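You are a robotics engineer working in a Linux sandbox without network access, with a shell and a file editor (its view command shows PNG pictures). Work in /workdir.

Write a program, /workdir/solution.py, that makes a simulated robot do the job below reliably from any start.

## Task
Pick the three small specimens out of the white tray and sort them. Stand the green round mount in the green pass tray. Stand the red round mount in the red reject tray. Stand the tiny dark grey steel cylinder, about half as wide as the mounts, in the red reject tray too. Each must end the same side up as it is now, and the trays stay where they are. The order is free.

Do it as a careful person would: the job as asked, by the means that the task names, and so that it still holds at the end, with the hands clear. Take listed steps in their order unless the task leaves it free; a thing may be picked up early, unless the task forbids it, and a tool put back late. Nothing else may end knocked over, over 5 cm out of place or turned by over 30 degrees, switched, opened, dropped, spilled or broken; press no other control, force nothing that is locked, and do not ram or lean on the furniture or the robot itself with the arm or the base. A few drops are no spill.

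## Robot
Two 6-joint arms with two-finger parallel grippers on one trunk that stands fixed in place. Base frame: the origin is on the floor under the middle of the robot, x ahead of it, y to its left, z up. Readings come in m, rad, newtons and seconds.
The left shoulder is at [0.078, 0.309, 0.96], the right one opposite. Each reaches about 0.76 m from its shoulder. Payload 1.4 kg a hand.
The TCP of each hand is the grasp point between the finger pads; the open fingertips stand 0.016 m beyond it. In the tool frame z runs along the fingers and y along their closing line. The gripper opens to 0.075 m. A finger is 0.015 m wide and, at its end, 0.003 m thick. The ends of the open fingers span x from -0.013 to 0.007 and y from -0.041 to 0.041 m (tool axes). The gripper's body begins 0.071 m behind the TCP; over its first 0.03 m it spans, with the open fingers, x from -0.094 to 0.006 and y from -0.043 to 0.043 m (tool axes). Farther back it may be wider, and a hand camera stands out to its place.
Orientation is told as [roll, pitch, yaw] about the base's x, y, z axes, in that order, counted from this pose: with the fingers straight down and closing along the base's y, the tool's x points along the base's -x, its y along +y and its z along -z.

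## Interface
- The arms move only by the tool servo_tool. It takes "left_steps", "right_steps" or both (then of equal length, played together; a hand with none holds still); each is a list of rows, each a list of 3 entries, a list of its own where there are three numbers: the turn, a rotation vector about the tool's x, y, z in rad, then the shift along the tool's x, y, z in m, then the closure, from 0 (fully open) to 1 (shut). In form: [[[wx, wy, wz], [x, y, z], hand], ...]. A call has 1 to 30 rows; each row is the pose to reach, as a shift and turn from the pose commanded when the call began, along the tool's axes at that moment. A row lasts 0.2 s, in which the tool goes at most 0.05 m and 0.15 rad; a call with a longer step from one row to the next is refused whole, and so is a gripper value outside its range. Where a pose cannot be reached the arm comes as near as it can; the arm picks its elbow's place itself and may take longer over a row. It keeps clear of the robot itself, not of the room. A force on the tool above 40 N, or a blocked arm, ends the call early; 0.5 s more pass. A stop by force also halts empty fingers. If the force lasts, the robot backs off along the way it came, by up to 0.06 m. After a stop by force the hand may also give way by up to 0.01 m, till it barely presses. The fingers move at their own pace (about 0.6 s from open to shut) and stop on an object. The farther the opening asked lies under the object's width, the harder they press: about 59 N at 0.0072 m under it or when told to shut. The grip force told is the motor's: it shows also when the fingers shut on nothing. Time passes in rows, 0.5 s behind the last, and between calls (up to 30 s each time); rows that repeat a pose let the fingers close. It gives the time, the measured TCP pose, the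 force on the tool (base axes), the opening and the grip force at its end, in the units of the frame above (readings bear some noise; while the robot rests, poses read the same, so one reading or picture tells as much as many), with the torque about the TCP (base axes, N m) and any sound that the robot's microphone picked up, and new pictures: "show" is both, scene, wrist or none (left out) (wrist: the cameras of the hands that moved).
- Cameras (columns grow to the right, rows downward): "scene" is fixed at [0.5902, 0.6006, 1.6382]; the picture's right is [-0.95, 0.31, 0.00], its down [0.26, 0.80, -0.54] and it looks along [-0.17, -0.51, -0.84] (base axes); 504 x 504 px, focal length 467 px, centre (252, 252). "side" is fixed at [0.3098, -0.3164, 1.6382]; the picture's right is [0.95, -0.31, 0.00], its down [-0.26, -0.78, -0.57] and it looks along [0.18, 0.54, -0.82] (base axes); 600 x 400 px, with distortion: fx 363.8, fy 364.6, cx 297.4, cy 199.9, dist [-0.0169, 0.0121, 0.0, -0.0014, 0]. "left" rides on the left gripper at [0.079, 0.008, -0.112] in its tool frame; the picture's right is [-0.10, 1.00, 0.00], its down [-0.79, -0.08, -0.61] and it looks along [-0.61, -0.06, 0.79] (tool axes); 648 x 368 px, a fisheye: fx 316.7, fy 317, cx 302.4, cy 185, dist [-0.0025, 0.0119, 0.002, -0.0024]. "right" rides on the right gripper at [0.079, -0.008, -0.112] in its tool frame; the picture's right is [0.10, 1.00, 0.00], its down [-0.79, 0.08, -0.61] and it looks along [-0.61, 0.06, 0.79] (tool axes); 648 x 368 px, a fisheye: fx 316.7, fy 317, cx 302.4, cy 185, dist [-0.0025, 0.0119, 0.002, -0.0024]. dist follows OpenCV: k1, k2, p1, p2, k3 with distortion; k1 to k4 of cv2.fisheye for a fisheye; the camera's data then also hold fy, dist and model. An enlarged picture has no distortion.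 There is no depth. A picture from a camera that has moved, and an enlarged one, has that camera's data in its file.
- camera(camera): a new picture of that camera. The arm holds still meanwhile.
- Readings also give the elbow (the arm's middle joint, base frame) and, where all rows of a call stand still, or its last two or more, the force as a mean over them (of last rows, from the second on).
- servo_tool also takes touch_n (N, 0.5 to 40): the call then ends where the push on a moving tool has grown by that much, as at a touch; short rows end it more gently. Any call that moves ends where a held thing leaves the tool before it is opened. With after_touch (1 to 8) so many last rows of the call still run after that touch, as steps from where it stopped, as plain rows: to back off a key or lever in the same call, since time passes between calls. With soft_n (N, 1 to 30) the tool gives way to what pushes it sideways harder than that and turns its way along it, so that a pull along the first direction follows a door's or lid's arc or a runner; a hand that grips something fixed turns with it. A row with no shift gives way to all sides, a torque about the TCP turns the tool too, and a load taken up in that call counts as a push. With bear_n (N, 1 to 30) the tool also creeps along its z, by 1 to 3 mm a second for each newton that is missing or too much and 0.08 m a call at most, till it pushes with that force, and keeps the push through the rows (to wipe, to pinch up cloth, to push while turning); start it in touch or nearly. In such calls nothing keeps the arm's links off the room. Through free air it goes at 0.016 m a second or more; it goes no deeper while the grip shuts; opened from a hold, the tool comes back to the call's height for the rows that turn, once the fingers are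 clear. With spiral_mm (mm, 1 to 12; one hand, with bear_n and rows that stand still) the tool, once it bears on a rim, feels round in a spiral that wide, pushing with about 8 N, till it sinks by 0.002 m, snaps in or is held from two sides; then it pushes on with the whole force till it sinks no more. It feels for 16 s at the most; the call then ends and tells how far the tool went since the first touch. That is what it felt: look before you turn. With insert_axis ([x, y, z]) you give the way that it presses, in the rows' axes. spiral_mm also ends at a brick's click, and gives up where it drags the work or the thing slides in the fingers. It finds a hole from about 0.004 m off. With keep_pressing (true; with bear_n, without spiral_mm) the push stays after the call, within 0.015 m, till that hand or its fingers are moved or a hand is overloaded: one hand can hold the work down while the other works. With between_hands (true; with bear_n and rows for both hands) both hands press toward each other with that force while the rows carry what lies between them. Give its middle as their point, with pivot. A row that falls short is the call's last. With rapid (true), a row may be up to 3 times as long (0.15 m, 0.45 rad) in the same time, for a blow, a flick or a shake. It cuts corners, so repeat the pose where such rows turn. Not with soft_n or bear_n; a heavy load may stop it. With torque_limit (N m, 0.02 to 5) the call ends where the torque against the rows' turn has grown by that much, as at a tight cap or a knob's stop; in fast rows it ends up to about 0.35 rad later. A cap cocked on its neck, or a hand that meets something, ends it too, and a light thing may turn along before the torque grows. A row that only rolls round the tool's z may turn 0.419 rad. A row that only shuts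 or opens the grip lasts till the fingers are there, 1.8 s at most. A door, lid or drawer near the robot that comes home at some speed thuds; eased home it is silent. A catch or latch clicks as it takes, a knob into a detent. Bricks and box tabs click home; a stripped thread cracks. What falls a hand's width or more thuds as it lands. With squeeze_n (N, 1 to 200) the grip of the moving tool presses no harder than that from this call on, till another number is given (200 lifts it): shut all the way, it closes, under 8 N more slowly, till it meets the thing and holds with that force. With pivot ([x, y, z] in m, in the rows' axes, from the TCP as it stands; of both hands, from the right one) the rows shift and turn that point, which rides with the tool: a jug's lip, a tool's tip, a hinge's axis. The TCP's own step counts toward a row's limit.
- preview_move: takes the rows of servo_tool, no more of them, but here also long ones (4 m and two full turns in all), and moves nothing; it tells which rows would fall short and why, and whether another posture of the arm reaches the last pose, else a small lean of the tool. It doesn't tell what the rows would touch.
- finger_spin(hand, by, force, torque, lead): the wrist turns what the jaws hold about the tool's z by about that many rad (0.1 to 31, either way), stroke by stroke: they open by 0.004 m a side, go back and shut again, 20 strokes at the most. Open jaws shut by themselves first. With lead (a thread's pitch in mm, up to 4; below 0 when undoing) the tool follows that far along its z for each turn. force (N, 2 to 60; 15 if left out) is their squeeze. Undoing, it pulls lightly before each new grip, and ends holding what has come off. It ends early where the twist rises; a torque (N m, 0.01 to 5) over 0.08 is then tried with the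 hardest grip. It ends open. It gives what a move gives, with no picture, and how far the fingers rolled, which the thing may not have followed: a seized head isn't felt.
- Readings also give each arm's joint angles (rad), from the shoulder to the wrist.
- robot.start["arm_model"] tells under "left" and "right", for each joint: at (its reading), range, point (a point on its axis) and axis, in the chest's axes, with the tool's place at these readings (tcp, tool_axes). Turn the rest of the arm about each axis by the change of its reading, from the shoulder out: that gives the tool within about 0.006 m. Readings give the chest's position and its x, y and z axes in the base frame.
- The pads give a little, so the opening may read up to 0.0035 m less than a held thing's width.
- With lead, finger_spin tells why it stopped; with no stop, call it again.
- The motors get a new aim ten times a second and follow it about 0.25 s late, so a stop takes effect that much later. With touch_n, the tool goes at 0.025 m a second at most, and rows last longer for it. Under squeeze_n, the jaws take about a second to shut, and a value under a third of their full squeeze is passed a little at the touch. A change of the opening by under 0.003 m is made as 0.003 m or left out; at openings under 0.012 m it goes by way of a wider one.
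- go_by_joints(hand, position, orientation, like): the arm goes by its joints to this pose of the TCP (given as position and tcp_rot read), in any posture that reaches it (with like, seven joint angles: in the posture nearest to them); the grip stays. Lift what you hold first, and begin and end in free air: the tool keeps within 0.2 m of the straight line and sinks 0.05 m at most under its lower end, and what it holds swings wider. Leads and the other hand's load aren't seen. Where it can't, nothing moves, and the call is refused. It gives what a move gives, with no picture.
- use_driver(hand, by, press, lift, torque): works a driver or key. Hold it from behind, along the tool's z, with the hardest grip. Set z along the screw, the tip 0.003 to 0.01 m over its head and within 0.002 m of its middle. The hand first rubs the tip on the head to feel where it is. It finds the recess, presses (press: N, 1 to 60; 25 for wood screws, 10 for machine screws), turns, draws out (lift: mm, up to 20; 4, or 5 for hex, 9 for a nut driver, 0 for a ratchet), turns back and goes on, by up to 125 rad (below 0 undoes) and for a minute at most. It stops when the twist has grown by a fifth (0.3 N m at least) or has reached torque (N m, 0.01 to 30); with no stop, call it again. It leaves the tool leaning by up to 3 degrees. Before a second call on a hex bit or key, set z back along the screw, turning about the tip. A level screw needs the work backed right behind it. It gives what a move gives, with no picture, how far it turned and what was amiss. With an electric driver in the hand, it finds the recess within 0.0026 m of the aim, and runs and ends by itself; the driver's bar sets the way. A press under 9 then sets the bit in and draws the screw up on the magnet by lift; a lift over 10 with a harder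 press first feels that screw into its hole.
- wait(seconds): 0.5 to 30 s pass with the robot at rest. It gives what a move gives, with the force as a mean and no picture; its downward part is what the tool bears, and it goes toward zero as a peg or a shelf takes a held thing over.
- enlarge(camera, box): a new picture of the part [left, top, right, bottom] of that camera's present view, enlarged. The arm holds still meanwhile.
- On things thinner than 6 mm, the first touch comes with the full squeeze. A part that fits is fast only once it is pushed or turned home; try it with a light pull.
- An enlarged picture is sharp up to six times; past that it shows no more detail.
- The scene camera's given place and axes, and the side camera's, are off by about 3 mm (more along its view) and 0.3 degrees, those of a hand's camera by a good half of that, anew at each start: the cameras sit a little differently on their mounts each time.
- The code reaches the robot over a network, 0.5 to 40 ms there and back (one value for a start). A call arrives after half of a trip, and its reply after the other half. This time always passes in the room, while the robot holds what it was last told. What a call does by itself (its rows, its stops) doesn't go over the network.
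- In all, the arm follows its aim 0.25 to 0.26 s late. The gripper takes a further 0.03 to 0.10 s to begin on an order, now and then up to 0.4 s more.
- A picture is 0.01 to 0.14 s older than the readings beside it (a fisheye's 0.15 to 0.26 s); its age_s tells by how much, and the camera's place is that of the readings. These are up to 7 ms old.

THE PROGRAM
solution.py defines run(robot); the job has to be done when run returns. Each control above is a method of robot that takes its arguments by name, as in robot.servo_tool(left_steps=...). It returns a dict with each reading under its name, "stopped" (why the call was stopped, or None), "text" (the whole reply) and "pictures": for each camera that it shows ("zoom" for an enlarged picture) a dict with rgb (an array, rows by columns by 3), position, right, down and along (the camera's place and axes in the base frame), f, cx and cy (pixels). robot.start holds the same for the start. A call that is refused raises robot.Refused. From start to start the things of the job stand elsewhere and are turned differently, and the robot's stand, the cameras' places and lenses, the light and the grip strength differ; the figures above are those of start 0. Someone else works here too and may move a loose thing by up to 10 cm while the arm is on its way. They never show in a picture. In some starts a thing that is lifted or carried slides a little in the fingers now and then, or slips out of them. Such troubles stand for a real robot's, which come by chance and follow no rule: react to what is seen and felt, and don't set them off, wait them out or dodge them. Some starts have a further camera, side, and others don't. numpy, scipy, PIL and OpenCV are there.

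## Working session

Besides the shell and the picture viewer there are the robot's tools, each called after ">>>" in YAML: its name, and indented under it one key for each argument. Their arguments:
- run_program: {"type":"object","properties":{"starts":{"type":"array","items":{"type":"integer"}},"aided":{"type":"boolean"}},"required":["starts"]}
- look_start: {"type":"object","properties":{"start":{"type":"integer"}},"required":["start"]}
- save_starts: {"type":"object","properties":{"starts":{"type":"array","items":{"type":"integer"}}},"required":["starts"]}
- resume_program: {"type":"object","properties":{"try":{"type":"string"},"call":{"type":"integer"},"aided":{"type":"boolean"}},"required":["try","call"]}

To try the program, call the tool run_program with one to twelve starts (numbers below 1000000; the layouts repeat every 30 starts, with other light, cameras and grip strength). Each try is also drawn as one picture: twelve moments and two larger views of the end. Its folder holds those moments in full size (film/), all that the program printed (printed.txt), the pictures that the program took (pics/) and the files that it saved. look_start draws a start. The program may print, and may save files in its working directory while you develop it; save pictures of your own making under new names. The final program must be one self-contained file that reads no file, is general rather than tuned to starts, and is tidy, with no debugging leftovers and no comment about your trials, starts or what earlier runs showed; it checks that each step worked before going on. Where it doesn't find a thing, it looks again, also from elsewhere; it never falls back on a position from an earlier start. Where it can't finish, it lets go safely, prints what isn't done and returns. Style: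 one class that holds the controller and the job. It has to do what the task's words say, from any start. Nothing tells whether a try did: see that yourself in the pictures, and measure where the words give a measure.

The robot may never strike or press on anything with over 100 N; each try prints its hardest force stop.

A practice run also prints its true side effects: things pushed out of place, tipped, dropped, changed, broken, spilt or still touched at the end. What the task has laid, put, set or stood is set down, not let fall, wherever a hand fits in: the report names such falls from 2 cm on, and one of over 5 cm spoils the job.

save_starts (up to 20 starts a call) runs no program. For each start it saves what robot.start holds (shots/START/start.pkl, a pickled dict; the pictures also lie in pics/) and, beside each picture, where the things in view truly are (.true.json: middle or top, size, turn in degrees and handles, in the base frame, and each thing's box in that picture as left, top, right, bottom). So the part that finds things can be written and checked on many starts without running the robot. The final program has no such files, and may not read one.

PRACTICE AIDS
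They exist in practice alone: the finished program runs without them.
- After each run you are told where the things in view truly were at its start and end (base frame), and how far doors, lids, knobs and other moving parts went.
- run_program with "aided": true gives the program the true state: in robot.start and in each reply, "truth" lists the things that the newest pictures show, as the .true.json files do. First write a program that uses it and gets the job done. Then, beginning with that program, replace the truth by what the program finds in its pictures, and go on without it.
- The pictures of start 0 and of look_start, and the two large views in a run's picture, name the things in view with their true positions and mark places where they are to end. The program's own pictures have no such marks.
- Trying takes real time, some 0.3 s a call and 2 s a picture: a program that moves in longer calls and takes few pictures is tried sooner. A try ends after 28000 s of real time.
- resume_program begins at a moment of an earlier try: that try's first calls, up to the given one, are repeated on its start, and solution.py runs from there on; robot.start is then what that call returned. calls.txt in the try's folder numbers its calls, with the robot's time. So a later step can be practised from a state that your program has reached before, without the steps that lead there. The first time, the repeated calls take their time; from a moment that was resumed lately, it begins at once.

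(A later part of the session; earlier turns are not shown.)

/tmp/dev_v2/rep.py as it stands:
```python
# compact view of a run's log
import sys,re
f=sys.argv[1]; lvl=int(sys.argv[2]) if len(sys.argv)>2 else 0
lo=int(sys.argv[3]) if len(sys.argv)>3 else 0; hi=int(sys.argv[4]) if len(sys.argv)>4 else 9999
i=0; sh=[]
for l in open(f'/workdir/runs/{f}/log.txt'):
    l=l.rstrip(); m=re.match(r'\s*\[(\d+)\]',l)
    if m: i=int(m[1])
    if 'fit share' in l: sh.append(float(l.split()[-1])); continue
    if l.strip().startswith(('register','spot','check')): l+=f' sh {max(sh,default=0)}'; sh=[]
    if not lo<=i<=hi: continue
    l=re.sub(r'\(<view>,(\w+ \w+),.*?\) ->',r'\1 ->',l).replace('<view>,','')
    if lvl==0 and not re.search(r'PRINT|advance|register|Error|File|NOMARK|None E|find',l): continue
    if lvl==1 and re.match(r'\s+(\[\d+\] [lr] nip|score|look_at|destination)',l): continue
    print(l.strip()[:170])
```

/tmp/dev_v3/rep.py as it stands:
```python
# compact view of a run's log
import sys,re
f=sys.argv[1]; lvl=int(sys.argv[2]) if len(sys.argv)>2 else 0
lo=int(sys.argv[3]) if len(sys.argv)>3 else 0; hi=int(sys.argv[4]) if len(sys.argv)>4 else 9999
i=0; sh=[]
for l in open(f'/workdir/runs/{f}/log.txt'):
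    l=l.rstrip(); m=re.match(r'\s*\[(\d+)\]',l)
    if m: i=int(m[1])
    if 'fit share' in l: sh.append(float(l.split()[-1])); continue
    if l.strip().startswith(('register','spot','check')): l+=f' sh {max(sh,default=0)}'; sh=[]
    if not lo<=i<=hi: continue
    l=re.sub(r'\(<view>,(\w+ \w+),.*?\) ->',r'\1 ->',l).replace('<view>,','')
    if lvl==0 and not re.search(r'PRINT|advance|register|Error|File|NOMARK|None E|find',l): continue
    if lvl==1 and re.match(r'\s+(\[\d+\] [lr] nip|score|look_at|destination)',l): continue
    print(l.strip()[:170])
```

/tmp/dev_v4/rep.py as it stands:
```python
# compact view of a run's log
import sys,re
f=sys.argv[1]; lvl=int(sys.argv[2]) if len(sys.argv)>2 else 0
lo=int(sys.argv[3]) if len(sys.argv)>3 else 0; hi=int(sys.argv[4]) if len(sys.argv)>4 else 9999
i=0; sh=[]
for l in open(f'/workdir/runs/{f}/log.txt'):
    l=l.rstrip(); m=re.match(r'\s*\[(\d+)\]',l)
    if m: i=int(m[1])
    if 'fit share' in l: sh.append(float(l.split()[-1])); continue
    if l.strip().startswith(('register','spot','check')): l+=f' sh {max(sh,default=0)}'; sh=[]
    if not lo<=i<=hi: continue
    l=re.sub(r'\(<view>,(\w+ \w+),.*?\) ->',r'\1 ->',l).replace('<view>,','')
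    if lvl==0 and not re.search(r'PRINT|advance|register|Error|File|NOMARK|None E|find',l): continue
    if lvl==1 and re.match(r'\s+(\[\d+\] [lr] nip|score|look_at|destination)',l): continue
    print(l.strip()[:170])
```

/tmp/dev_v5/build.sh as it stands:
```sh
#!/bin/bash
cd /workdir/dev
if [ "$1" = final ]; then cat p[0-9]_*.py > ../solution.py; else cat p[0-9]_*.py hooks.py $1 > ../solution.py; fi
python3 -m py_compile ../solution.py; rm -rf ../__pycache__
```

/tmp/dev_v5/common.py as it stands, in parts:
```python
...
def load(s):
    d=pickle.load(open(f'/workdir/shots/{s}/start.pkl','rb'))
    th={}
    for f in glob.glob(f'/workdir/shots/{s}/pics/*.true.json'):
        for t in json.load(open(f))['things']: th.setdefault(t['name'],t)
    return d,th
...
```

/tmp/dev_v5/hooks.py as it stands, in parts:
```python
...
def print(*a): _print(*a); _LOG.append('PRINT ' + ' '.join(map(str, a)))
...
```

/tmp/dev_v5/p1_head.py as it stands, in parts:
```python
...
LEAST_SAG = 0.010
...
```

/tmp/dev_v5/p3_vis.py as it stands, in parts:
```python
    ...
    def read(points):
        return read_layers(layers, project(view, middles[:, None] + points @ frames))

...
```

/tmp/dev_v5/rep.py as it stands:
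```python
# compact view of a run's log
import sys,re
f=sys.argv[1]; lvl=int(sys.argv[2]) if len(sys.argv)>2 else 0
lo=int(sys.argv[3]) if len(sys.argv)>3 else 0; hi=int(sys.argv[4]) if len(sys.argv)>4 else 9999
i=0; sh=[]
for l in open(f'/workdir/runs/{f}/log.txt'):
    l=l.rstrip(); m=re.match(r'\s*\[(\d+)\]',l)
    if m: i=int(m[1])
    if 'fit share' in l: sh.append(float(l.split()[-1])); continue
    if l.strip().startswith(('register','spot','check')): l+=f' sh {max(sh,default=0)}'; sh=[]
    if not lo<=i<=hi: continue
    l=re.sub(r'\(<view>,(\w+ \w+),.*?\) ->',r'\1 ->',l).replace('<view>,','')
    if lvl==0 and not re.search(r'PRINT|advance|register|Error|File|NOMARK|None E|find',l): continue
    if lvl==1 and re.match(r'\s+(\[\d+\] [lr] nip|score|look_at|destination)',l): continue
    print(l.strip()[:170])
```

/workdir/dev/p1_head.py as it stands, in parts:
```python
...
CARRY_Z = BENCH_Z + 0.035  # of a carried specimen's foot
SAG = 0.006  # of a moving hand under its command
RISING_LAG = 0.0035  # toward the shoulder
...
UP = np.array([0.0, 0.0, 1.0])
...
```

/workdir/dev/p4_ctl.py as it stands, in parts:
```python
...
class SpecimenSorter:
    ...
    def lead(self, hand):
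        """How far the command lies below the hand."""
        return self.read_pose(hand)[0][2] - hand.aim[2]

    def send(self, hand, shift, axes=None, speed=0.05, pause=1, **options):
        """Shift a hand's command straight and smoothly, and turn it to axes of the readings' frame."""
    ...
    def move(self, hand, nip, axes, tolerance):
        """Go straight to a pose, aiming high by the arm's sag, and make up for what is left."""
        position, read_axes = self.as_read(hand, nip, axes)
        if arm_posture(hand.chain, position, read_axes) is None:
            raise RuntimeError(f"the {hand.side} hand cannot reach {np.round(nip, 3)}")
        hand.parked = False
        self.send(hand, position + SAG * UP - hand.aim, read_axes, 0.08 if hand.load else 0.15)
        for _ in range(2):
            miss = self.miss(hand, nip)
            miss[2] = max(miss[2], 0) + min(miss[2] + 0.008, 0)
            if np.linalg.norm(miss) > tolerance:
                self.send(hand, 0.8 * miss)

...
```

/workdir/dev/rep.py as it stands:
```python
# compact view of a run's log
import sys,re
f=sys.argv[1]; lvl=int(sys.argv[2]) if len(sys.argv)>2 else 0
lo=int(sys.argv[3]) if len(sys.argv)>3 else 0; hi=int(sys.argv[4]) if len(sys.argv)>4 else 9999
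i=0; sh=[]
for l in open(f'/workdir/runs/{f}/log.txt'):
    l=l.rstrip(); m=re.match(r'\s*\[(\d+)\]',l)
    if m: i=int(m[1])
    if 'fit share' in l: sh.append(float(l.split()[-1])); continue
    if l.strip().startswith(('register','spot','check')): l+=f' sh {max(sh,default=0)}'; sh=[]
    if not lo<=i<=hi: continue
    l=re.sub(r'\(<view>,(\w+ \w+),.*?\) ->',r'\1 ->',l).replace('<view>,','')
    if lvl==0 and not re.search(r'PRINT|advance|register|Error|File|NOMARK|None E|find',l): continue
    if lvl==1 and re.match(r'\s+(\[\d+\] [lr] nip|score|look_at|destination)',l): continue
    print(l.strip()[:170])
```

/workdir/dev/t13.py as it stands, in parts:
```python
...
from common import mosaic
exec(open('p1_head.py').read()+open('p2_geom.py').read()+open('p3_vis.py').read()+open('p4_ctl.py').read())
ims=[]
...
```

```bash
cd /workdir/dev; python3 rep.py 016_start91 2 28 140 | grep -v -E "^(spot|destination|plan|\[[0-9]+\] pic)" | cut -c1-125 | sed -e 's/ gap / g/' | awk 'NR<=200' | grep -E "place|set_down|register|lower|pick|PRINT| (1[0-9]|2[0-9]|3[0-9])\.[0-9]$" | head -90
```

```text
lower (R,[539.7, 46.6, 818.0]) -> False
lower (R,[540.6, 47.5, 806.5]) -> False
[33] r nip [541.4, 47.0, 806.2] lag [1.4, 2.2, 10.1] F [-1.5, -1.6, 2.1] g0.0147 27.8
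[34] r nip [542.8, 48.3, 827.0] lag [-1.1, -0.7, -0.3] F [-4.4, -4.0, -0.2] g0.0147 26.9
[35] r nip [541.4, 47.1, 829.8] lag [-2.4, -1.8, -8.0] F [-2.1, -1.4, -1.2] g0.0147 27.4
[36] r nip [541.5, 47.1, 835.6] lag [-2.2, -1.7, -9.9] F [-1.1, -0.6, -1.9] g0.0147 27.5
[36] t50.7 place (R)
[37] r nip [492.8, -166.0, 838.0] lag [-1.3, 1.0, -5.5] F [3.9, 1.5, -1.4] g0.0147 27.4
register (R,red tray) -> True E [0.3, 4.9, -0.9] d [1.4, -6.4, -15.3] nip [495.0, -154.4, 838.4] <red tray [524.3, -166.8, 80
[38] t54.2 set_down (R,[494.3, -166.8, 804.0],<grip 40 -0 0.0025 0.030>)
[39] r nip [492.0, -164.2, 838.2] lag [-2.0, 2.5, -5.2] F [3.4, 2.7, -1.5] g0.0147 27.5
[40] r nip [494.4, -163.6, 829.1] lag [0.1, 3.0, 4.6] F [-0.2, 0.0, 1.5] g0.0147 26.4
[41] r nip [494.6, -163.5, 815.9] lag [0.3, 3.1, 5.0] F [-1.3, -0.2, 1.7] g0.0147 27.3
[42] r nip [494.4, -163.5, 809.0] lag [0.1, 3.1, 3.7] F [-1.2, -0.3, 2.1] g0.0147 27.2
[43] r nip [494.2, -163.6, 806.7] lag [-0.1, 3.0, 4.4] F [-0.5, 0.1, 2.4] g0.0147 27.6
[44] r nip [494.6, -163.5, 803.5] lag [0.3, 3.1, 4.2] F [1.0, 0.7, 1.4] g0.0147 27.3
[45] r nip [496.0, -163.0, 803.2] lag [1.5, 3.6, 6.9] F [-1.1, 0.4, 2.8] g0.0147 28.1
[46] r nip [496.1, -163.1, 803.5] lag [1.6, 3.5, 4.5] F [-0.9, -0.1, 1.2] g0.0147 27.7
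lower (R,[494.3, -166.8, 806.5]) -> True
register (R,white tray) -> True E [-1.8, 4.2, -1.0] d [-0.1, -21.3, -17.2] nip [443.8, 47.7, 892.6] <white tray [541.5, 63.8,
[55] t77.1 pick (R,green mount,<grip 46 45 0.0050 0.044>)
lower (R,[520.3, 114.9, 828.0]) -> False
lower (R,[519.5, 115.3, 809.0]) -> False
[64] r nip [518.9, 115.1, 807.2] lag [-0.7, 1.4, 8.0] F [-1.0, -0.4, 1.2] g0.0288 26.9
[65] r nip [517.5, 115.1, 819.9] lag [-3.6, -2.1, -11.9] F [-1.7, -2.1, -2.2] g0.0288 27.3
[66] r nip [518.1, 115.7, 835.1] lag [-2.9, -1.5, -16.8] F [-0.6, -0.5, -2.0] g0.0288 28.0
[67] r nip [517.5, 115.0, 839.4] lag [-3.5, -2.2, -17.4] F [-0.4, 0.8, -2.3] g0.0288 27.8
[67] t90.5 place (R)
[69] r nip [500.8, -354.8, 839.7] lag [-3.1, 1.0, -6.1] F [0.5, -0.1, -2.7] g0.0288 26.8
register (R,green tray) -> True E [2.2, 5.0, -0.8] d [-0.1, -21.3, -15.1] nip [500.6, -353.7, 844.3] <green tray [531.8, -379
[70] t97.9 set_down (R,[531.8, -379.5, 804.0],<grip 46 -0 0.0050 0.044>)
[71] r nip [527.8, -375.1, 845.3] lag [-3.9, 4.2, -0.6] F [-4.0, 0.1, -0.3] g0.0288 27.2
[72] r nip [531.4, -379.4, 845.8] lag [-3.6, 3.5, -0.2] F [-4.4, 1.9, 0.1] g0.0288 27.5
[73] r nip [535.6, -380.9, 828.3] lag [0.5, 2.0, 4.4] F [0.1, 0.8, 1.4] g0.0288 27.8
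[74] r nip [535.7, -381.0, 815.5] lag [0.6, 2.0, 3.1] F [0.6, -0.6, 1.9] g0.0288 27.0
[75] r nip [535.4, -380.9, 811.9] lag [0.4, 2.1, 3.4] F [-0.1, 0.7, 1.5] g0.0288 27.3
[76] r nip [535.4, -381.0, 809.2] lag [0.4, 2.0, 3.7] F [-0.3, -0.1, 1.2] g0.0288 26.9
[77] r nip [535.9, -381.1, 806.2] lag [0.8, 1.9, 3.7] F [0.1, 0.6, 1.9] g0.0288 27.2
[78] r nip [537.7, -381.6, 806.3] lag [2.5, 1.4, 6.7] F [0.7, 0.6, 2.7] g0.0288 27.3
[79] r nip [537.7, -381.6, 806.5] lag [2.5, 1.4, 3.9] F [0.1, 0.4, 1.9] g0.0288 27.2
lower (R,[531.8, -379.5, 809.0]) -> True
register (R,white tray) -> True E [-1.8, 4.1, -0.8] d [0.5, -22.7, -16.9] nip [445.9, 61.5, 892.6] <white tray [541.5, 63.8, 
[88] t121.9 pick (R,red mount,<grip 46 15 0.0050 0.044>)
lower (R,[573.2, 57.4, 828.0]) -> False
lower (R,[572.7, 57.7, 809.0]) -> False
[97] r nip [572.1, 57.5, 805.0] lag [-0.2, 1.8, 5.8] F [-2.0, -1.4, 0.7] g0.0291 27.5
[98] r nip [572.9, 58.9, 829.5] lag [-1.7, -0.6, -4.6] F [-3.3, -2.9, -1.5] g0.0291 27.5
[99] r nip [571.2, 57.1, 831.7] lag [-3.3, -2.2, -12.8] F [-2.3, -1.2, -1.6] g0.0291 27.1
[100] r nip [572.0, 58.1, 838.8] lag [-2.5, -1.2, -14.1] F [3.0, 2.6, -2.2] g0.0291 27.5
[100] t135.0 place (R)
[101] r nip [538.4, 55.9, 833.7] lag [-2.7, -2.0, -12.1] F [5.1, 4.9, -1.5] g0.0291 27.4
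[102] r nip [492.8, -166.2, 839.8] lag [-1.2, 0.8, -6.1] F [3.4, 1.7, -1.2] g0.0291 27.1
register (R,red tray) -> True E [0.1, 4.8, -1.0] d [2.5, -4.5, -17.3] nip [494.7, -147.6, 842.4] <red tray [524.3, -166.8, 80
[103] t140.1 set_down (R,[544.3, -166.8, 804.0],<grip 46 -0 0.0050 0.044>)
[104] r nip [541.8, -165.9, 846.7] lag [-2.5, 0.9, 0.7] F [-3.4, -0.6, -1.0] g0.0291 27.3
[105] r nip [545.4, -165.1, 828.2] lag [1.1, 1.7, 4.8] F [0.0, -0.1, 0.7] g0.0291 27.6
[106] r nip [544.8, -165.1, 815.8] lag [0.5, 1.7, 4.0] F [0.3, -0.4, 1.7] g0.0291 27.3
[107] r nip [544.4, -165.1, 811.9] lag [0.1, 1.7, 4.2] F [-0.2, 1.0, 1.6] g0.0291 26.1
[108] r nip [544.6, -165.1, 808.3] lag [0.3, 1.7, 3.6] F [0.5, 0.4, 1.5] g0.0291 26.9
[109] r nip [544.1, -165.6, 804.8] lag [-0.2, 1.2, 3.1] F [-0.7, 0.6, 1.4] g0.0291 26.8
[110] r nip [545.0, -165.0, 804.0] lag [0.7, 1.8, 5.3] F [0.2, 0.2, 1.6] g0.0291 27.6
[111] r nip [545.0, -165.1, 804.2] lag [0.7, 1.7, 3.3] F [-0.9, 1.5, 1.6] g0.0291 27.1
lower (R,[544.3, -166.8, 809.0]) -> True
```

```bash
cd /workdir/dev; python3 rep.py 016_start91 1 0 56 | cut -c1-200 | grep -v "^plan\|pic"; python3 rep.py 016_start91 1 111 140 | cut -c1-260| grep -v "^plan\|pic"; python3 - <<'E'
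import pickle
r=pickle.load(open('../runs/016_start91/rec.pkl','rb')); last={}
for i,(n,k,o) in enumerate(r):
    for th in (o.get('truth') or []) if isinstance(o,dict) else []:
        if any(w in th['name'] for w in ('white','red rej','green pass','bolt')):
            c=th['centre'][:2]
            if last.get(th['name'])!=c: print(i,th['name'],c,th['yaw'])
            last[th['name']]=c
E
```

```text
[0] t0.0 advance (steel cylinder)
spot green mount -> <green mount [514.8, 117.4, 802.5] 0  0.85 M-1> sh 1.0
spot red mount -> <red mount [568.1, 65.8, 802.9] 0  0.79 M+1> sh 0
spot steel cylinder -> <steel cylinder [520.6, 16.2, 803.5] 0  0.91 M+1> sh 0
survey (white tray) -> None <white tray [541.5, 63.8, 800.0] 90  0.00> <green mount [514.8, 117.4, 804.0] 0  0.85 M-1> <red mount [568.1, 65.8, 804.0] 0  0.79 M+1> <steel
survey (red tray) -> None <white tray [541.5, 63.8, 800.0] 90  0.00> <green mount [514.8, 117.4, 804.0] 0  0.85 M-1> <red mount [568.1, 65.8, 804.0] 0  0.79 M+1> <steel c
survey (green tray) -> None <white tray [541.5, 63.8, 800.0] 90  0.00> <green mount [514.8, 117.4, 804.0] 0  0.85 M-1> <red mount [568.1, 65.8, 804.0] 0  0.79 M+1> <steel
[9] t5.3 look_at (R,<white tray [541.5, 63.8, 800.0] 90  0.00>,0.016)
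check_camera (R) -> None [-0.5, 0.2, 1.4] sh 0.97
register (R,white tray) -> True E [-1.6, 4.3, -1.3] d [-1.8, -17.2, -15.6] nip [442.5, 45.6, 878.3] <white tray [541.5, 63.8, 800.0] 90  0.00> sh 0.95
spot green mount -> <green mount [517.8, 116.8, 801.5] 0  0.92 M-1> sh 0
spot red mount -> <red mount [569.7, 63.6, 803.6] 0  0.89 M+1> sh 0
spot steel cylinder -> <steel cylinder [522.4, 13.7, 802.9] 0  0.92 M+1> sh 0
spot steel cylinder -> None sh 0
PRINT Trouble: the steel cylinder is not where it was.
[16] t21.8 free (L)
[16] t21.8 free (R)
[16] t21.8 advance (steel cylinder)
[16] t21.8 find (steel cylinder)
spot steel cylinder -> <steel cylinder [532.5, 51.2, 803.4] 0  0.92 M+1> sh 0
spot steel cylinder -> <steel cylinder [541.8, 51.8, 804.1] 0  0.94 M+1> sh 0
find (steel cylinder) -> None <steel cylinder [541.8, 51.8, 804.0] 0  0.94 M+1>{}
[20] t27.6 advance (steel cylinder)
[20] t27.6 look_at (R,<white tray [541.5, 63.8, 800.0] 90  0.00>,0.052)
register (R,white tray) -> True E [-1.8, 4.3, -1.1] d [-0.9, -17.4, -17.2] nip [446.7, 64.2, 892.4] <white tray [541.5, 63.8, 800.0] 90  0.00> sh 1.0
spot green mount -> <green mount [518.6, 117.0, 801.3] 0  0.91 M-1> sh 0
spot red mount -> <red mount [569.5, 63.2, 803.7] 0  0.87 M+1> sh 0
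spot steel cylinder -> <steel cylinder [534.2, 49.2, 803.4] 0  0.82 M+1> sh 0
spot steel cylinder -> <steel cylinder [539.7, 46.6, 803.3] 0  0.79 M+1> sh 0
measure (R,steel cylinder) -> None E [-1.8, 4.3, -1.1] d [-0.9, -17.4, -16.5] nip [531.9, 47.9, 856.4]
approach (R,steel cylinder,0.698) -> <grip 40 15 0.0025 0.030>
lower (R,[539.7, 46.6, 818.0]) -> False
spot steel cylinder -> <steel cylinder [543.3, 48.3, 802.0] 0  0.83 M+1> sh 0
measure (R,steel cylinder) -> None E [-1.8, 4.3, -1.1] d [-0.9, -17.4, -15.7] nip [540.1, 46.8, 818.6]
lower (R,[540.6, 47.5, 806.5]) -> False
[36] t50.7 place (R)
register (R,red tray) -> True E [0.3, 4.9, -0.9] d [1.4, -6.4, -15.3] nip [495.0, -154.4, 838.4] <red tray [524.3, -166.8, 800.0] 5  0.00> sh 0.98
[38] t54.2 set_down (R,[494.3, -166.8, 804.0],<grip 40 -0 0.0025 0.030>)
lower (R,[494.3, -166.8, 806.5]) -> True
spot steel cylinder -> <steel cylinder [492.4, -162.9, 803.8] 0  0.92 M+1> sh 0
[50] t67.8 advance (green mount)
[50] t67.8 look_at (R,<white tray [541.5, 63.8, 800.0] 90  0.00>,0.117)
register (R,white tray) -> True E [-1.8, 4.2, -1.0] d [-0.1, -21.3, -17.2] nip [443.8, 47.7, 892.6] <white tray [541.5, 63.8, 800.0] 90  0.00> sh 1.0
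spot green mount -> <green mount [517.8, 114.5, 801.5] 0  0.91 M-1> sh 0
spot red mount -> <red mount [570.7, 61.7, 803.2] 0  0.89 M+1> sh 0
spot green mount -> <green mount [520.3, 114.9, 806.7] 0  0.88 M-1> sh 0
measure (R,green mount) -> None E [-1.8, 4.2, -1.0] d [-0.1, -21.3, -19.9] nip [515.9, 114.3, 851.7]
approach (R,green mount,0.803) -> <grip 46 45 0.0050 0.044>
lower (R,[544.3, -166.8, 809.0]) -> True
spot red mount -> <red mount [550.5, -165.1, 801.1] 0  0.72 M-1> sh 0
survey (green tray) -> None <white tray [541.5, 63.8, 800.0] 90  0.00> <red tray [524.3, -166.8, 800.0] 5  0.00> <green tray [533.8, -355.5, 800.0] 1  0.00>
survey (red tray) -> None <white tray [541.5, 63.8, 800.0] 90  0.00> <red tray [524.3, -166.8, 800.0] 5  0.00> <green tray [533.8, -355.5, 800.0] 1  0.00>
[121] t159.5 advance (steel cylinder)
[121] t159.5 find (steel cylinder)
spot steel cylinder -> <steel cylinder [481.6, -161.8, 803.8] 0  0.90 M+1> sh 0.97
spot steel cylinder -> <steel cylinder [491.9, -162.7, 803.7] 0  0.84 M+1> sh 0
find (steel cylinder) -> None <steel cylinder [481.6, -161.8, 804.0] 0  0.90 M+1>{'steel cylinder': np.True_, 'green mount': np.False_, 'red mount': np.True_}
[123] t159.5 advance (green mount)
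[123] t159.5 find (green mount)
spot green mount -> <green mount [524.9, -352.7, 803.4] 0  0.72 M-1> sh 0
spot green mount -> <green mount [537.0, -355.2, 803.9] 0  0.73 M-1> sh 0
spot green mount -> None sh 0
spot green mount -> None sh 0
spot green mount -> None sh 0
spot green mount -> None sh 0
spot green mount -> None sh 0
spot green mount -> None sh 0
spot green mount -> None sh 0
spot green mount -> None sh 0
spot green mount -> None sh 0
spot green mount -> None sh 0
find (green mount) -> None <green mount [537.0, -355.2, 804.0] 0  0.73 M-1>{'steel cylinder': np.True_, 'green mount': np.False_, 'red mount': np.True_}
[135] t159.5 advance (red mount)
[135] t159.5 find (red mount)
spot red mount -> <red mount [534.0, -163.6, 804.2] 0  0.66 M+1> sh 0
spot red mount -> <red mount [545.2, -164.7, 803.7] 0  0.77 M+1> sh 0
find (red mount) -> None <red mount [545.2, -164.7, 804.0] 0  0.77 M+1>{'steel cylinder': np.True_, 'green mount': np.False_, 'red mount': np.True_}
0 green pass tray [0.532, -0.355] -179.0
0 red reject tray [0.523, -0.167] -175.0
0 bolt section [0.53, 0.015] 180.0
0 white mount tray [0.55, 0.065] -90.0
15 bolt section [0.542, 0.05] -178.0
33 bolt section [0.543, 0.049] -177.0
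33 white mount tray [0.549, 0.069] -90.0
34 bolt section [0.544, 0.05] -176.0
35 bolt section [0.543, 0.049] -177.0
37 bolt section [0.49, -0.155] 169.0
39 bolt section [0.487, -0.164] 169.0
40 bolt section [0.49, -0.164] 169.0
45 bolt section [0.492, -0.163] 169.0
47 red reject tray [0.523, -0.169] -175.0
47 bolt section [0.492, -0.164] 169.0
```

```bash
cd /workdir/dev; python3 rep.py 016_start91 2 25 34 | cut -c1-150; python3 - <<'E'
import pickle,glob
# how far did trays move in aided runs?
for f in sorted(glob.glob('../runs/01[56]*/rec.pkl')):
    r=pickle.load(open(f,'rb')); last={}; out=[]
    for i,(n,k,o) in enumerate(r):
        for th in (o.get('truth') or []) if isinstance(o,dict) else []:
            if any(w in th['name'] for w in ('white m','red rej','green pass')):
                c=th['centre'][:2]; p=last.get(th['name'],c)
                if p!=c: out.append((i,th['name'][:5],round((c[0]-p[0])*1000),round((c[1]-p[1])*1000)))
                last[th['name']]=c
    print(f[8:20],out)
E
```

```text
[25] r nip [540.7, 50.7, 838.1] lag [-0.0, 2.4, 10.4] F [1.7, 1.4, 2.5] gap 0.0315 0.1
[26] r nip [539.9, 47.3, 824.3] lag [0.0, 2.3, 8.7] F [0.8, 0.7, 1.0] gap 0.0315 0.1
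[27] r nip [539.8, 46.6, 820.9] lag [0.1, 2.1, 9.0] F [-0.8, 0.8, 2.6] gap 0.0315 0.0
[28] r nip [540.1, 46.8, 817.9] lag [0.4, 2.4, 8.9] F [-1.2, -1.5, 1.6] gap 0.0315 0.0
lower (R,[539.7, 46.6, 818.0]) -> False
[29] pic {'camera': 'right', 'box': [217, 29, 403, 215]}
spot steel cylinder -> <steel cylinder [543.3, 48.3, 802.0] 0  0.83 M+1> sh 0
measure (R,steel cylinder) -> None E [-1.8, 4.3, -1.1] d [-0.9, -17.4, -15.7] nip [540.1, 46.8, 818.6]
[30] r nip [540.8, 47.5, 811.9] lag [0.7, 2.5, 9.5] F [-1.1, 0.8, 2.7] gap 0.0315 0.0
[31] r nip [541.1, 47.8, 809.8] lag [1.1, 2.9, 10.7] F [-0.5, 0.6, 2.1] gap 0.0315 0.1
[32] r nip [541.0, 47.8, 806.2] lag [1.0, 2.9, 10.1] F [1.1, 1.2, 2.5] gap 0.0315 0.1
lower (R,[540.6, 47.5, 806.5]) -> False
[33] r nip [541.4, 47.0, 806.2] lag [1.4, 2.2, 10.1] F [-1.5, -1.6, 2.1] gap 0.0147 27.8
[34] r nip [542.8, 48.3, 827.0] lag [-1.1, -0.7, -0.3] F [-4.4, -4.0, -0.2] gap 0.0147 26.9
015_start32/ []
015_start34/ []
015_start61/ []
015_start65/ []
015_start68/ []
015_start77/ []
016_start107 []
016_start64/ []
016_start91/ [(33, 'white', -1, 4), (47, 'red r', 0, -2)]
016_start95/ []
```

```bash
cd /workdir/dev; python3 - <<'E'
p=open('p4_ctl.py').read()
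p=p.replace("""        self.send(hand, position + SAG * UP - hand.aim,""","""        sag = max(LEAST_SAG, -0.8 * self.lead(hand))
        self.send(hand, position + sag * UP - hand.aim,""")
open('p4_ctl.py','w').write(p)
p=open('p1_head.py').read()
p=p.replace("SAG = 0.006","LEAST_SAG = 0.006")
open('p1_head.py','w').write(p)
E
sed -i 's/^SEED=.*/SEED=2/' x_slip.py; ./build.sh x_slip.py
```

```text
(no output)
```

>>> run_program:
  starts: [60,62,63,66,67,69]
  aided: true

```text
start 60: the program ran to its end; ended at 191 s after 161 calls; force stops 0; side effects: none; picture: runs/017_start60/film.png
truly, at the start (base frame, m): etched resin mount middle [0.523, 0.459, 0.814], turned -61.0 degrees; green pass tray middle [0.55, -0.08, 0.811], turned -163.0 degrees; polished resin mount middle [0.577, 0.407, 0.814], turned -101.0 degrees; red reject tray middle [0.52, 0.251, 0.811], turned 1.0 degrees; bolt section middle [0.53, 0.357, 0.809], turned 180.0 degrees; spectrometer power switch middle [0.615, -0.02, 0.885], turned to 0.0 degrees (shut 0.0, open 70.0); spectrometer spark button middle [0.623, 0.2, 0.89], slid to -0.0 (shut 0.0, open 0.003); white mount tray middle [0.55, 0.407, 0.807], turned -90.0 degrees
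truly, at the end (base frame, m): etched resin mount middle [0.537, -0.099, 0.814], turned -103.0 degrees; green pass tray middle [0.55, -0.08, 0.811], turned -163.0 degrees; polished resin mount middle [0.541, 0.248, 0.814], turned -101.0 degrees; red reject tray middle [0.52, 0.251, 0.811], turned 1.0 degrees; bolt section middle [0.494, 0.251, 0.809], turned -180.0 degrees; white mount tray middle [0.55, 0.407, 0.807], turned -90.0 degrees; steel test disc middle [0.543, -0.588, 0.811], turned -93.0 degrees; steel test disc middle [0.543, -0.65, 0.811], turned -109.0 degrees; steel test disc middle [0.597, -0.588, 0.811], turned -106.0 degrees; blue disc tray middle [0.57, -0.65, 0.807], turned -90.0 degrees; steel test disc middle [0.543, -0.712, 0.811], turned -90.0 degrees; steel test disc middle [0.597, -0.65, 0.811], turned -110.0 degrees; spectrometer spark button middle [0.623, 0.2, 0.89], slid to -0.0 (shut 0.0, open 0.003); spectrometer setting sample middle [0.57, 0.727, 0.807], turned -100.0 degrees; micro tester power switch middle [0.695, -0.47, 0.858], turned to 0.0 degrees (shut 0.0, open 70.0)
truly, parts that move: spectrometer power switch turns from 0 (shut) to 70 (open) degrees: 0 at the start, 0 to 0 on the way, 0 at the end; spectrometer spark button slides from 0 (shut) to 3 (open) mm: -0 at the start, -0 to -0 on the way, -0 at the end; micro tester power switch turns from 0 (shut) to 70 (open) degrees: 0 at the start, 0 to 0 on the way, 0 at the end; second hardness bench drawer slides from 0 (shut) to 380 (open) mm: 0 at the start, 0 to 0 on the way, 0 at the end; spark stand clamp lever turns from -4 (shut) to 100 (open) degrees: 100 at the start, 100 to 100 on the way, 100 at the end; microscope focus dial turns from 0 (shut) to 240 (open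) degrees: 0 at the start, 0 to 0 on the way, 0 at the end; microscope picture button slides from 0 (shut) to 3 (open) mm: -0 at the start, -0 to -0 on the way, -0 at the end; third hardness bench drawer slides from 0 (shut) to 380 (open) mm: 0 at the start, 0 to 0 on the way, 0 at the end
Trouble: the steel cylinder is not where it was.
Trouble: the green mount has left the fingers.

start 62: the program ran to its end; ended at 200 s after 154 calls; force stops 0; side effects: none; picture: runs/017_start62/film.png
truly, at the start (base frame, m): etched resin mount middle [0.423, 0.121, 0.814], turned -61.0 degrees; green pass tray middle [0.513, -0.364, 0.811], turned 136.0 degrees; polished resin mount middle [0.477, 0.069, 0.814], turned -101.0 degrees; red reject tray middle [0.436, -0.126, 0.811], turned 50.0 degrees; bolt section middle [0.43, 0.019, 0.809], turned 180.0 degrees; spectrometer power switch middle [0.515, -0.07, 0.885], turned to 0.0 degrees (shut 0.0, open 70.0); spectrometer setting sample middle [0.47, 0.389, 0.807], turned -100.0 degrees; white mount tray middle [0.45, 0.069, 0.807], turned -90.0 degrees; micro tester start button middle [0.603, -0.43, 0.865], slid to -0.0 (shut 0.0, open 0.003); spectrometer spark button middle [0.523, 0.15, 0.89], slid to -0.0 (shut 0.0, open 0.003); third hardness bench drawer middle [0.54, -0.36, 0.665], slid to 0.0 (shut 0.0, open 0.38); micro tester power switch middle [0.595, -0.52, 0.858], turned to 0.0 degrees (shut 0.0, open 70.0)
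truly, at the end (base frame, m): etched resin mount middle [0.507, -0.364, 0.814], turned -109.0 degrees; green pass tray middle [0.513, -0.364, 0.811], turned 136.0 degrees; polished resin mount middle [0.42, -0.144, 0.814], turned -101.0 degrees; red reject tray middle [0.436, -0.127, 0.811], turned 51.0 degrees; bolt section middle [0.461, -0.104, 0.809], turned -118.0 degrees; spectrometer setting sample middle [0.47, 0.389, 0.807], turned -100.0 degrees; steel test disc middle [0.443, -0.638, 0.811], turned -93.0 degrees; steel test disc middle [0.497, -0.638, 0.811], turned -106.0 degrees; steel test disc middle [0.443, -0.7, 0.811], turned -109.0 degrees; micro tester power switch middle [0.595, -0.52, 0.858], turned to 0.0 degrees (shut 0.0, open 70.0); micro tester start button middle [0.603, -0.43, 0.865], slid to -0.0 (shut 0.0, open 0.003); blue disc tray middle [0.47, -0.7, 0.807], turned -90.0 degrees; steel test disc middle [0.497, -0.7, 0.811], turned -110.0 degrees; steel test disc middle [0.443, -0.762, 0.811], turned -90.0 degrees; spectrometer spark button middle [0.523, 0.15, 0.89], slid to -0.0 (shut 0.0, open 0.003); steel test disc middle [0.497, -0.762, 0.811], turned -97.0 degrees
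truly, parts that move: spectrometer power switch turns from 0 (shut) to 70 (open) degrees: 0 at the start, 0 to 0 on the way, 0 at the end; micro tester start button slides from 0 (shut) to 3 (open) mm: -0 at the start, -0 to -0 on the way, -0 at the end; spectrometer spark button slides from 0 (shut) to 3 (open) mm: -0 at the start, -0 to -0 on the way, -0 at the end; third hardness bench drawer slides from 0 (shut) to 380 (open) mm: 0 at the start, 0 to 0 on the way, 0 at the end; micro tester power switch turns from 0 (shut) to 70 (open) degrees: 0 at the start, 0 to 0 on the way, 0 at the end; second hardness bench drawer slides from 0 (shut) to 380 (open) mm: 0 at the start, 0 to 0 on the way, 0 at the end; microscope picture button slides from 0 (shut) to 3 (open) mm: -0 at the start, -0 to -0 on the way, -0 at the end; diamond plunger slides from 0 (shut) to 35 (open) mm: 0 at the start, 0 to 0 on the way, 0 at the end
Trouble: the steel cylinder has left the fingers.

start 63: the program ran to its end; ended at 400 s after 293 calls; force stops 0; side effects: none; picture: runs/017_start63/film.png
truly, at the start (base frame, m): etched resin mount middle [0.473, 0.234, 0.814], turned -61.0 degrees; green pass tray middle [0.507, -0.285, 0.811], turned 113.0 degrees; polished resin mount middle [0.527, 0.182, 0.814], turned -101.0 degrees; red reject tray middle [0.482, -0.021, 0.811], turned -150.0 degrees; bolt section middle [0.48, 0.132, 0.809], turned 180.0 degrees; spectrometer setting sample middle [0.52, 0.502, 0.807], turned -100.0 degrees; spectrometer power switch middle [0.565, -0.12, 0.885], turned to 0.0 degrees (shut 0.0, open 70.0); spectrometer spark button middle [0.573, 0.1, 0.89], slid to -0.0 (shut 0.0, open 0.003); white mount tray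 middle [0.5, 0.182, 0.807], turned -90.0 degrees
truly, at the end (base frame, m): etched resin mount middle [0.509, -0.287, 0.814], turned -47.0 degrees; green pass tray middle [0.507, -0.285, 0.811], turned 113.0 degrees; polished resin mount middle [0.5, -0.006, 0.814], turned -36.0 degrees; red reject tray middle [0.482, -0.021, 0.811], turned -150.0 degrees; bolt section middle [0.466, -0.034, 0.809], turned -179.0 degrees; spectrometer setting sample middle [0.52, 0.502, 0.807], turned -100.0 degrees; steel test disc middle [0.493, -0.688, 0.811], turned -93.0 degrees; white mount tray middle [0.5, 0.182, 0.807], turned -90.0 degrees; micro tester start button middle [0.653, -0.48, 0.865], slid to -0.0 (shut 0.0, open 0.003); steel test disc middle [0.547, -0.688, 0.811], turned -106.0 degrees; micro tester power switch middle [0.645, -0.57, 0.858], turned to 0.0 degrees (shut 0.0, open 70.0); steel test disc middle [0.493, -0.75, 0.811], turned -109.0 degrees; blue disc tray middle [0.52, -0.75, 0.807], turned -90.0 degrees; steel test disc middle [0.547, -0.75, 0.811], turned -110.0 degrees; spectrometer power switch middle [0.565, -0.12, 0.885], turned to 0.0 degrees (shut 0.0, open 70.0); third hardness bench drawer middle [0.59, -0.41, 0.665], slid to 0.0 (shut 0.0, open 0.38)
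truly, parts that move: spectrometer power switch turns from 0 (shut) to 70 (open) degrees: 0 at the start, 0 to 0 on the way, 0 at the end; spectrometer spark button slides from 0 (shut) to 3 (open) mm: -0 at the start, -0 to -0 on the way, -0 at the end; micro tester start button slides from 0 (shut) to 3 (open) mm: -0 at the start, -0 to -0 on the way, -0 at the end; micro tester power switch turns from 0 (shut) to 70 (open) degrees: 0 at the start, 0 to 0 on the way, 0 at the end; third hardness bench drawer slides from 0 (shut) to 380 (open) mm: 0 at the start, 0 to 0 on the way, 0 at the end; second hardness bench drawer slides from 0 (shut) to 380 (open) mm: 0 at the start, 0 to 0 on the way, 0 at the end; spark stand clamp lever turns from -4 (shut) to 100 (open) degrees: 100 at the start, 100 to 100 on the way, 100 at the end; diamond plunger slides from 0 (shut) to 35 (open) mm: 0 at the start, 0 to 0 on the way, 0 at the end
Trouble: the red mount has left the fingers.

start 66: the program ran to its end; ended at 205 s after 145 calls; force stops 0; side effects: none; picture: runs/017_start66/film.png
truly, at the start (base frame, m): etched resin mount middle [0.423, 0.215, 0.814], turned -61.0 degrees; green pass tray middle [0.49, -0.307, 0.811], turned -21.0 degrees; polished resin mount middle [0.477, 0.163, 0.814], turned -101.0 degrees; red reject tray middle [0.417, -0.045, 0.811], turned -79.0 degrees; bolt section middle [0.43, 0.113, 0.809], turned 180.0 degrees; spectrometer power switch middle [0.515, -0.12, 0.885], turned to 0.0 degrees (shut 0.0, open 70.0); spectrometer setting sample middle [0.47, 0.483, 0.807], turned -100.0 degrees; spectrometer spark button middle [0.523, 0.1, 0.89], slid to -0.0 (shut 0.0, open 0.003); white mount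 tray middle [0.45, 0.163, 0.807], turned -90.0 degrees; microscope picture button middle [0.603, 0.68, 0.865], slid to -0.0 (shut 0.0, open 0.003)
truly, at the end (base frame, m): etched resin mount middle [0.491, -0.308, 0.814], turned -124.0 degrees; green pass tray middle [0.49, -0.307, 0.811], turned -21.0 degrees; polished resin mount middle [0.424, -0.069, 0.814], turned 169.0 degrees; red reject tray middle [0.417, -0.045, 0.811], turned -79.0 degrees; bolt section middle [0.407, -0.029, 0.809], turned 180.0 degrees; spectrometer setting sample middle [0.47, 0.483, 0.807], turned -100.0 degrees; steel test disc middle [0.443, -0.688, 0.811], turned -93.0 degrees; micro tester start button middle [0.603, -0.48, 0.865], slid to -0.0 (shut 0.0, open 0.003); micro tester power switch middle [0.595, -0.57, 0.858], turned to 0.0 degrees (shut 0.0, open 70.0); white mount tray middle [0.45, 0.163, 0.807], turned -90.0 degrees; steel test disc middle [0.497, -0.688, 0.811], turned -106.0 degrees; steel test disc middle [0.443, -0.75, 0.811], turned -109.0 degrees; blue disc tray middle [0.47, -0.75, 0.807], turned -90.0 degrees; spectrometer power switch middle [0.515, -0.12, 0.885], turned to 0.0 degrees (shut 0.0, open 70.0); third hardness bench drawer middle [0.54, -0.41, 0.665], slid to 0.0 (shut 0.0, open 0.38); steel test disc middle [0.497, -0.75, 0.811], turned -110.0 degrees
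truly, parts that move: spectrometer power switch turns from 0 (shut) to 70 (open) degrees: 0 at the start, 0 to 0 on the way, 0 at the end; spectrometer spark button slides from 0 (shut) to 3 (open) mm: -0 at the start, -0 to -0 on the way, -0 at the end; microscope picture button slides from 0 (shut) to 3 (open) mm: -0 at the start, -0 to -0 on the way, -0 at the end; micro tester start button slides from 0 (shut) to 3 (open) mm: -0 at the start, -0 to -0 on the way, -0 at the end; micro tester power switch turns from 0 (shut) to 70 (open) degrees: 0 at the start, 0 to 0 on the way, 0 at the end; third hardness bench drawer slides from 0 (shut) to 380 (open) mm: 0 at the start, 0 to 0 on the way, 0 at the end; second hardness bench drawer slides from 0 (shut) to 380 (open) mm: 0 at the start, 0 to 0 on the way, 0 at the end; spark stand clamp lever turns from -4 (shut) to 100 (open) degrees: 100 at the start, 100 to 100 on the way, 100 at the end
Trouble: the red mount has left the fingers.

start 67: the program ran to its end; ended at 356 s after 264 calls; force stops 0; side effects: none; picture: runs/017_start67/film.png
truly, at the start (base frame, m): etched resin mount middle [0.423, 0.336, 0.814], turned -61.0 degrees; green pass tray middle [0.446, -0.21, 0.811], turned 129.0 degrees; polished resin mount middle [0.477, 0.284, 0.814], turned -101.0 degrees; red reject tray middle [0.435, 0.001, 0.811], turned 155.0 degrees; bolt section middle [0.43, 0.234, 0.809], turned -180.0 degrees; white mount tray middle [0.45, 0.284, 0.807], turned -90.0 degrees; spectrometer spark button middle [0.523, 0.2, 0.89], slid to -0.0 (shut 0.0, open 0.003); spectrometer power switch middle [0.515, -0.02, 0.885], turned to 0.0 degrees (shut 0.0, open 70.0); spectrometer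 setting sample middle [0.47, 0.604, 0.807], turned -100.0 degrees; second hardness bench drawer middle [0.54, 0.31, 0.665], slid to 0.0 (shut 0.0, open 0.38)
truly, at the end (base frame, m): etched resin mount middle [0.432, -0.193, 0.814], turned -175.0 degrees; green pass tray middle [0.446, -0.21, 0.811], turned 129.0 degrees; polished resin mount middle [0.452, -0.024, 0.814], turned -101.0 degrees; red reject tray middle [0.435, 0.001, 0.811], turned 155.0 degrees; bolt section middle [0.418, 0.006, 0.809], turned 180.0 degrees; steel test disc middle [0.443, -0.588, 0.811], turned -93.0 degrees; white mount tray middle [0.45, 0.285, 0.807], turned -90.0 degrees; steel test disc middle [0.443, -0.65, 0.811], turned -109.0 degrees; spectrometer setting sample middle [0.47, 0.604, 0.807], turned -100.0 degrees; steel test disc middle [0.497, -0.588, 0.811], turned -106.0 degrees; blue disc tray middle [0.47, -0.65, 0.807], turned -90.0 degrees; steel test disc middle [0.497, -0.65, 0.811], turned -110.0 degrees; micro tester power switch middle [0.595, -0.47, 0.858], turned to 0.0 degrees (shut 0.0, open 70.0); spectrometer spark button middle [0.523, 0.2, 0.89], slid to -0.0 (shut 0.0, open 0.003); steel test disc middle [0.443, -0.712, 0.811], turned -90.0 degrees; micro tester start button middle [0.603, -0.38, 0.865], slid to -0.0 (shut 0.0, open 0.003)
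truly, parts that move: spectrometer spark button slides from 0 (shut) to 3 (open) mm: -0 at the start, -0 to -0 on the way, -0 at the end; spectrometer power switch turns from 0 (shut) to 70 (open) degrees: 0 at the start, 0 to 0 on the way, 0 at the end; second hardness bench drawer slides from 0 (shut) to 380 (open) mm: 0 at the start, 0 to 0 on the way, 0 at the end; micro tester power switch turns from 0 (shut) to 70 (open) degrees: 0 at the start, 0 to 0 on the way, 0 at the end; micro tester start button slides from 0 (shut) to 3 (open) mm: -0 at the start, -0 to -0 on the way, -0 at the end; third hardness bench drawer slides from 0 (shut) to 380 (open) mm: 0 at the start, 0 to 0 on the way, 0 at the end
Trouble: the green mount has left the fingers.

start 69: the program ran to its end; ended at 345 s after 216 calls; force stops 0; side effects: bright mount tipped; bright mount on the floor; bright mount was dropped, not set down; picture: runs/017_start69/film.png
truly, at the start (base frame, m): etched resin mount middle [0.473, 0.362, 0.814], turned -61.0 degrees; green pass tray middle [0.496, -0.105, 0.811], turned -113.0 degrees; polished resin mount middle [0.527, 0.31, 0.814], turned -101.0 degrees; red reject tray middle [0.499, 0.121, 0.811], turned -114.0 degrees; bolt section middle [0.48, 0.26, 0.809], turned 180.0 degrees; spectrometer power switch middle [0.565, -0.07, 0.885], turned to 0.0 degrees (shut 0.0, open 70.0); spectrometer spark button middle [0.573, 0.15, 0.89], slid to -0.0 (shut 0.0, open 0.003); spectrometer setting sample middle [0.52, 0.63, 0.807], turned -100.0 degrees; white mount tray middle [0.5, 0.31, 0.807], turned -90.0 degrees
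truly, at the end (base frame, m): etched resin mount middle [0.487, -0.106, 0.814], turned -46.0 degrees; green pass tray middle [0.496, -0.105, 0.811], turned -113.0 degrees; red reject tray middle [0.499, 0.121, 0.811], turned -114.0 degrees; bolt section middle [0.492, 0.099, 0.809], turned -180.0 degrees; white mount tray middle [0.5, 0.31, 0.807], turned -90.0 degrees; steel test disc middle [0.493, -0.638, 0.811], turned -93.0 degrees; spectrometer setting sample middle [0.52, 0.63, 0.807], turned -100.0 degrees; steel test disc middle [0.493, -0.7, 0.811], turned -109.0 degrees; steel test disc middle [0.547, -0.638, 0.811], turned -106.0 degrees; blue disc tray middle [0.52, -0.7, 0.807], turned -90.0 degrees; micro tester power switch middle [0.645, -0.52, 0.858], turned to 0.0 degrees (shut 0.0, open 70.0); micro tester start button middle [0.653, -0.43, 0.865], slid to -0.0 (shut 0.0, open 0.003); steel test disc middle [0.547, -0.7, 0.811], turned -110.0 degrees; steel test disc middle [0.493, -0.762, 0.811], turned -90.0 degrees; spectrometer spark button middle [0.573, 0.15, 0.89], slid to -0.0 (shut 0.0, open 0.003); steel test disc middle [0.547, -0.762, 0.811], turned -97.0 degrees
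truly, parts that move: spectrometer power switch turns from 0 (shut) to 70 (open) degrees: 0 at the start, 0 to 0 on the way, 0 at the end; spectrometer spark button slides from 0 (shut) to 3 (open) mm: -0 at the start, -0 to -0 on the way, -0 at the end; micro tester start button slides from 0 (shut) to 3 (open) mm: -0 at the start, -0 to -0 on the way, -0 at the end; micro tester power switch turns from 0 (shut) to 70 (open) degrees: 0 at the start, 0 to 0 on the way, 0 at the end; second hardness bench drawer slides from 0 (shut) to 380 (open) mm: 0 at the start, 0 to 0 on the way, 0 at the end; microscope picture button slides from 0 (shut) to 3 (open) mm: -0 at the start, -0 to -0 on the way, -0 at the end; third hardness bench drawer slides from 0 (shut) to 380 (open) mm: 0 at the start, 0 to 0 on the way, 0 at the end; spark stand clamp lever turns from -4 (shut) to 100 (open) degrees: 100 at the start, 100 to 100 on the way, 100 at the end
Trouble: the red mount has left the fingers.
Trouble: the red mount is not where it was.
Trouble: the red mount is not where it was.
Trouble: the red mount is not where it was.
Trouble: the red mount is not where it was.
Trouble: the red mount is not where it was.
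Not done: the red mount is not seen standing in the red tray with its top side up.
```

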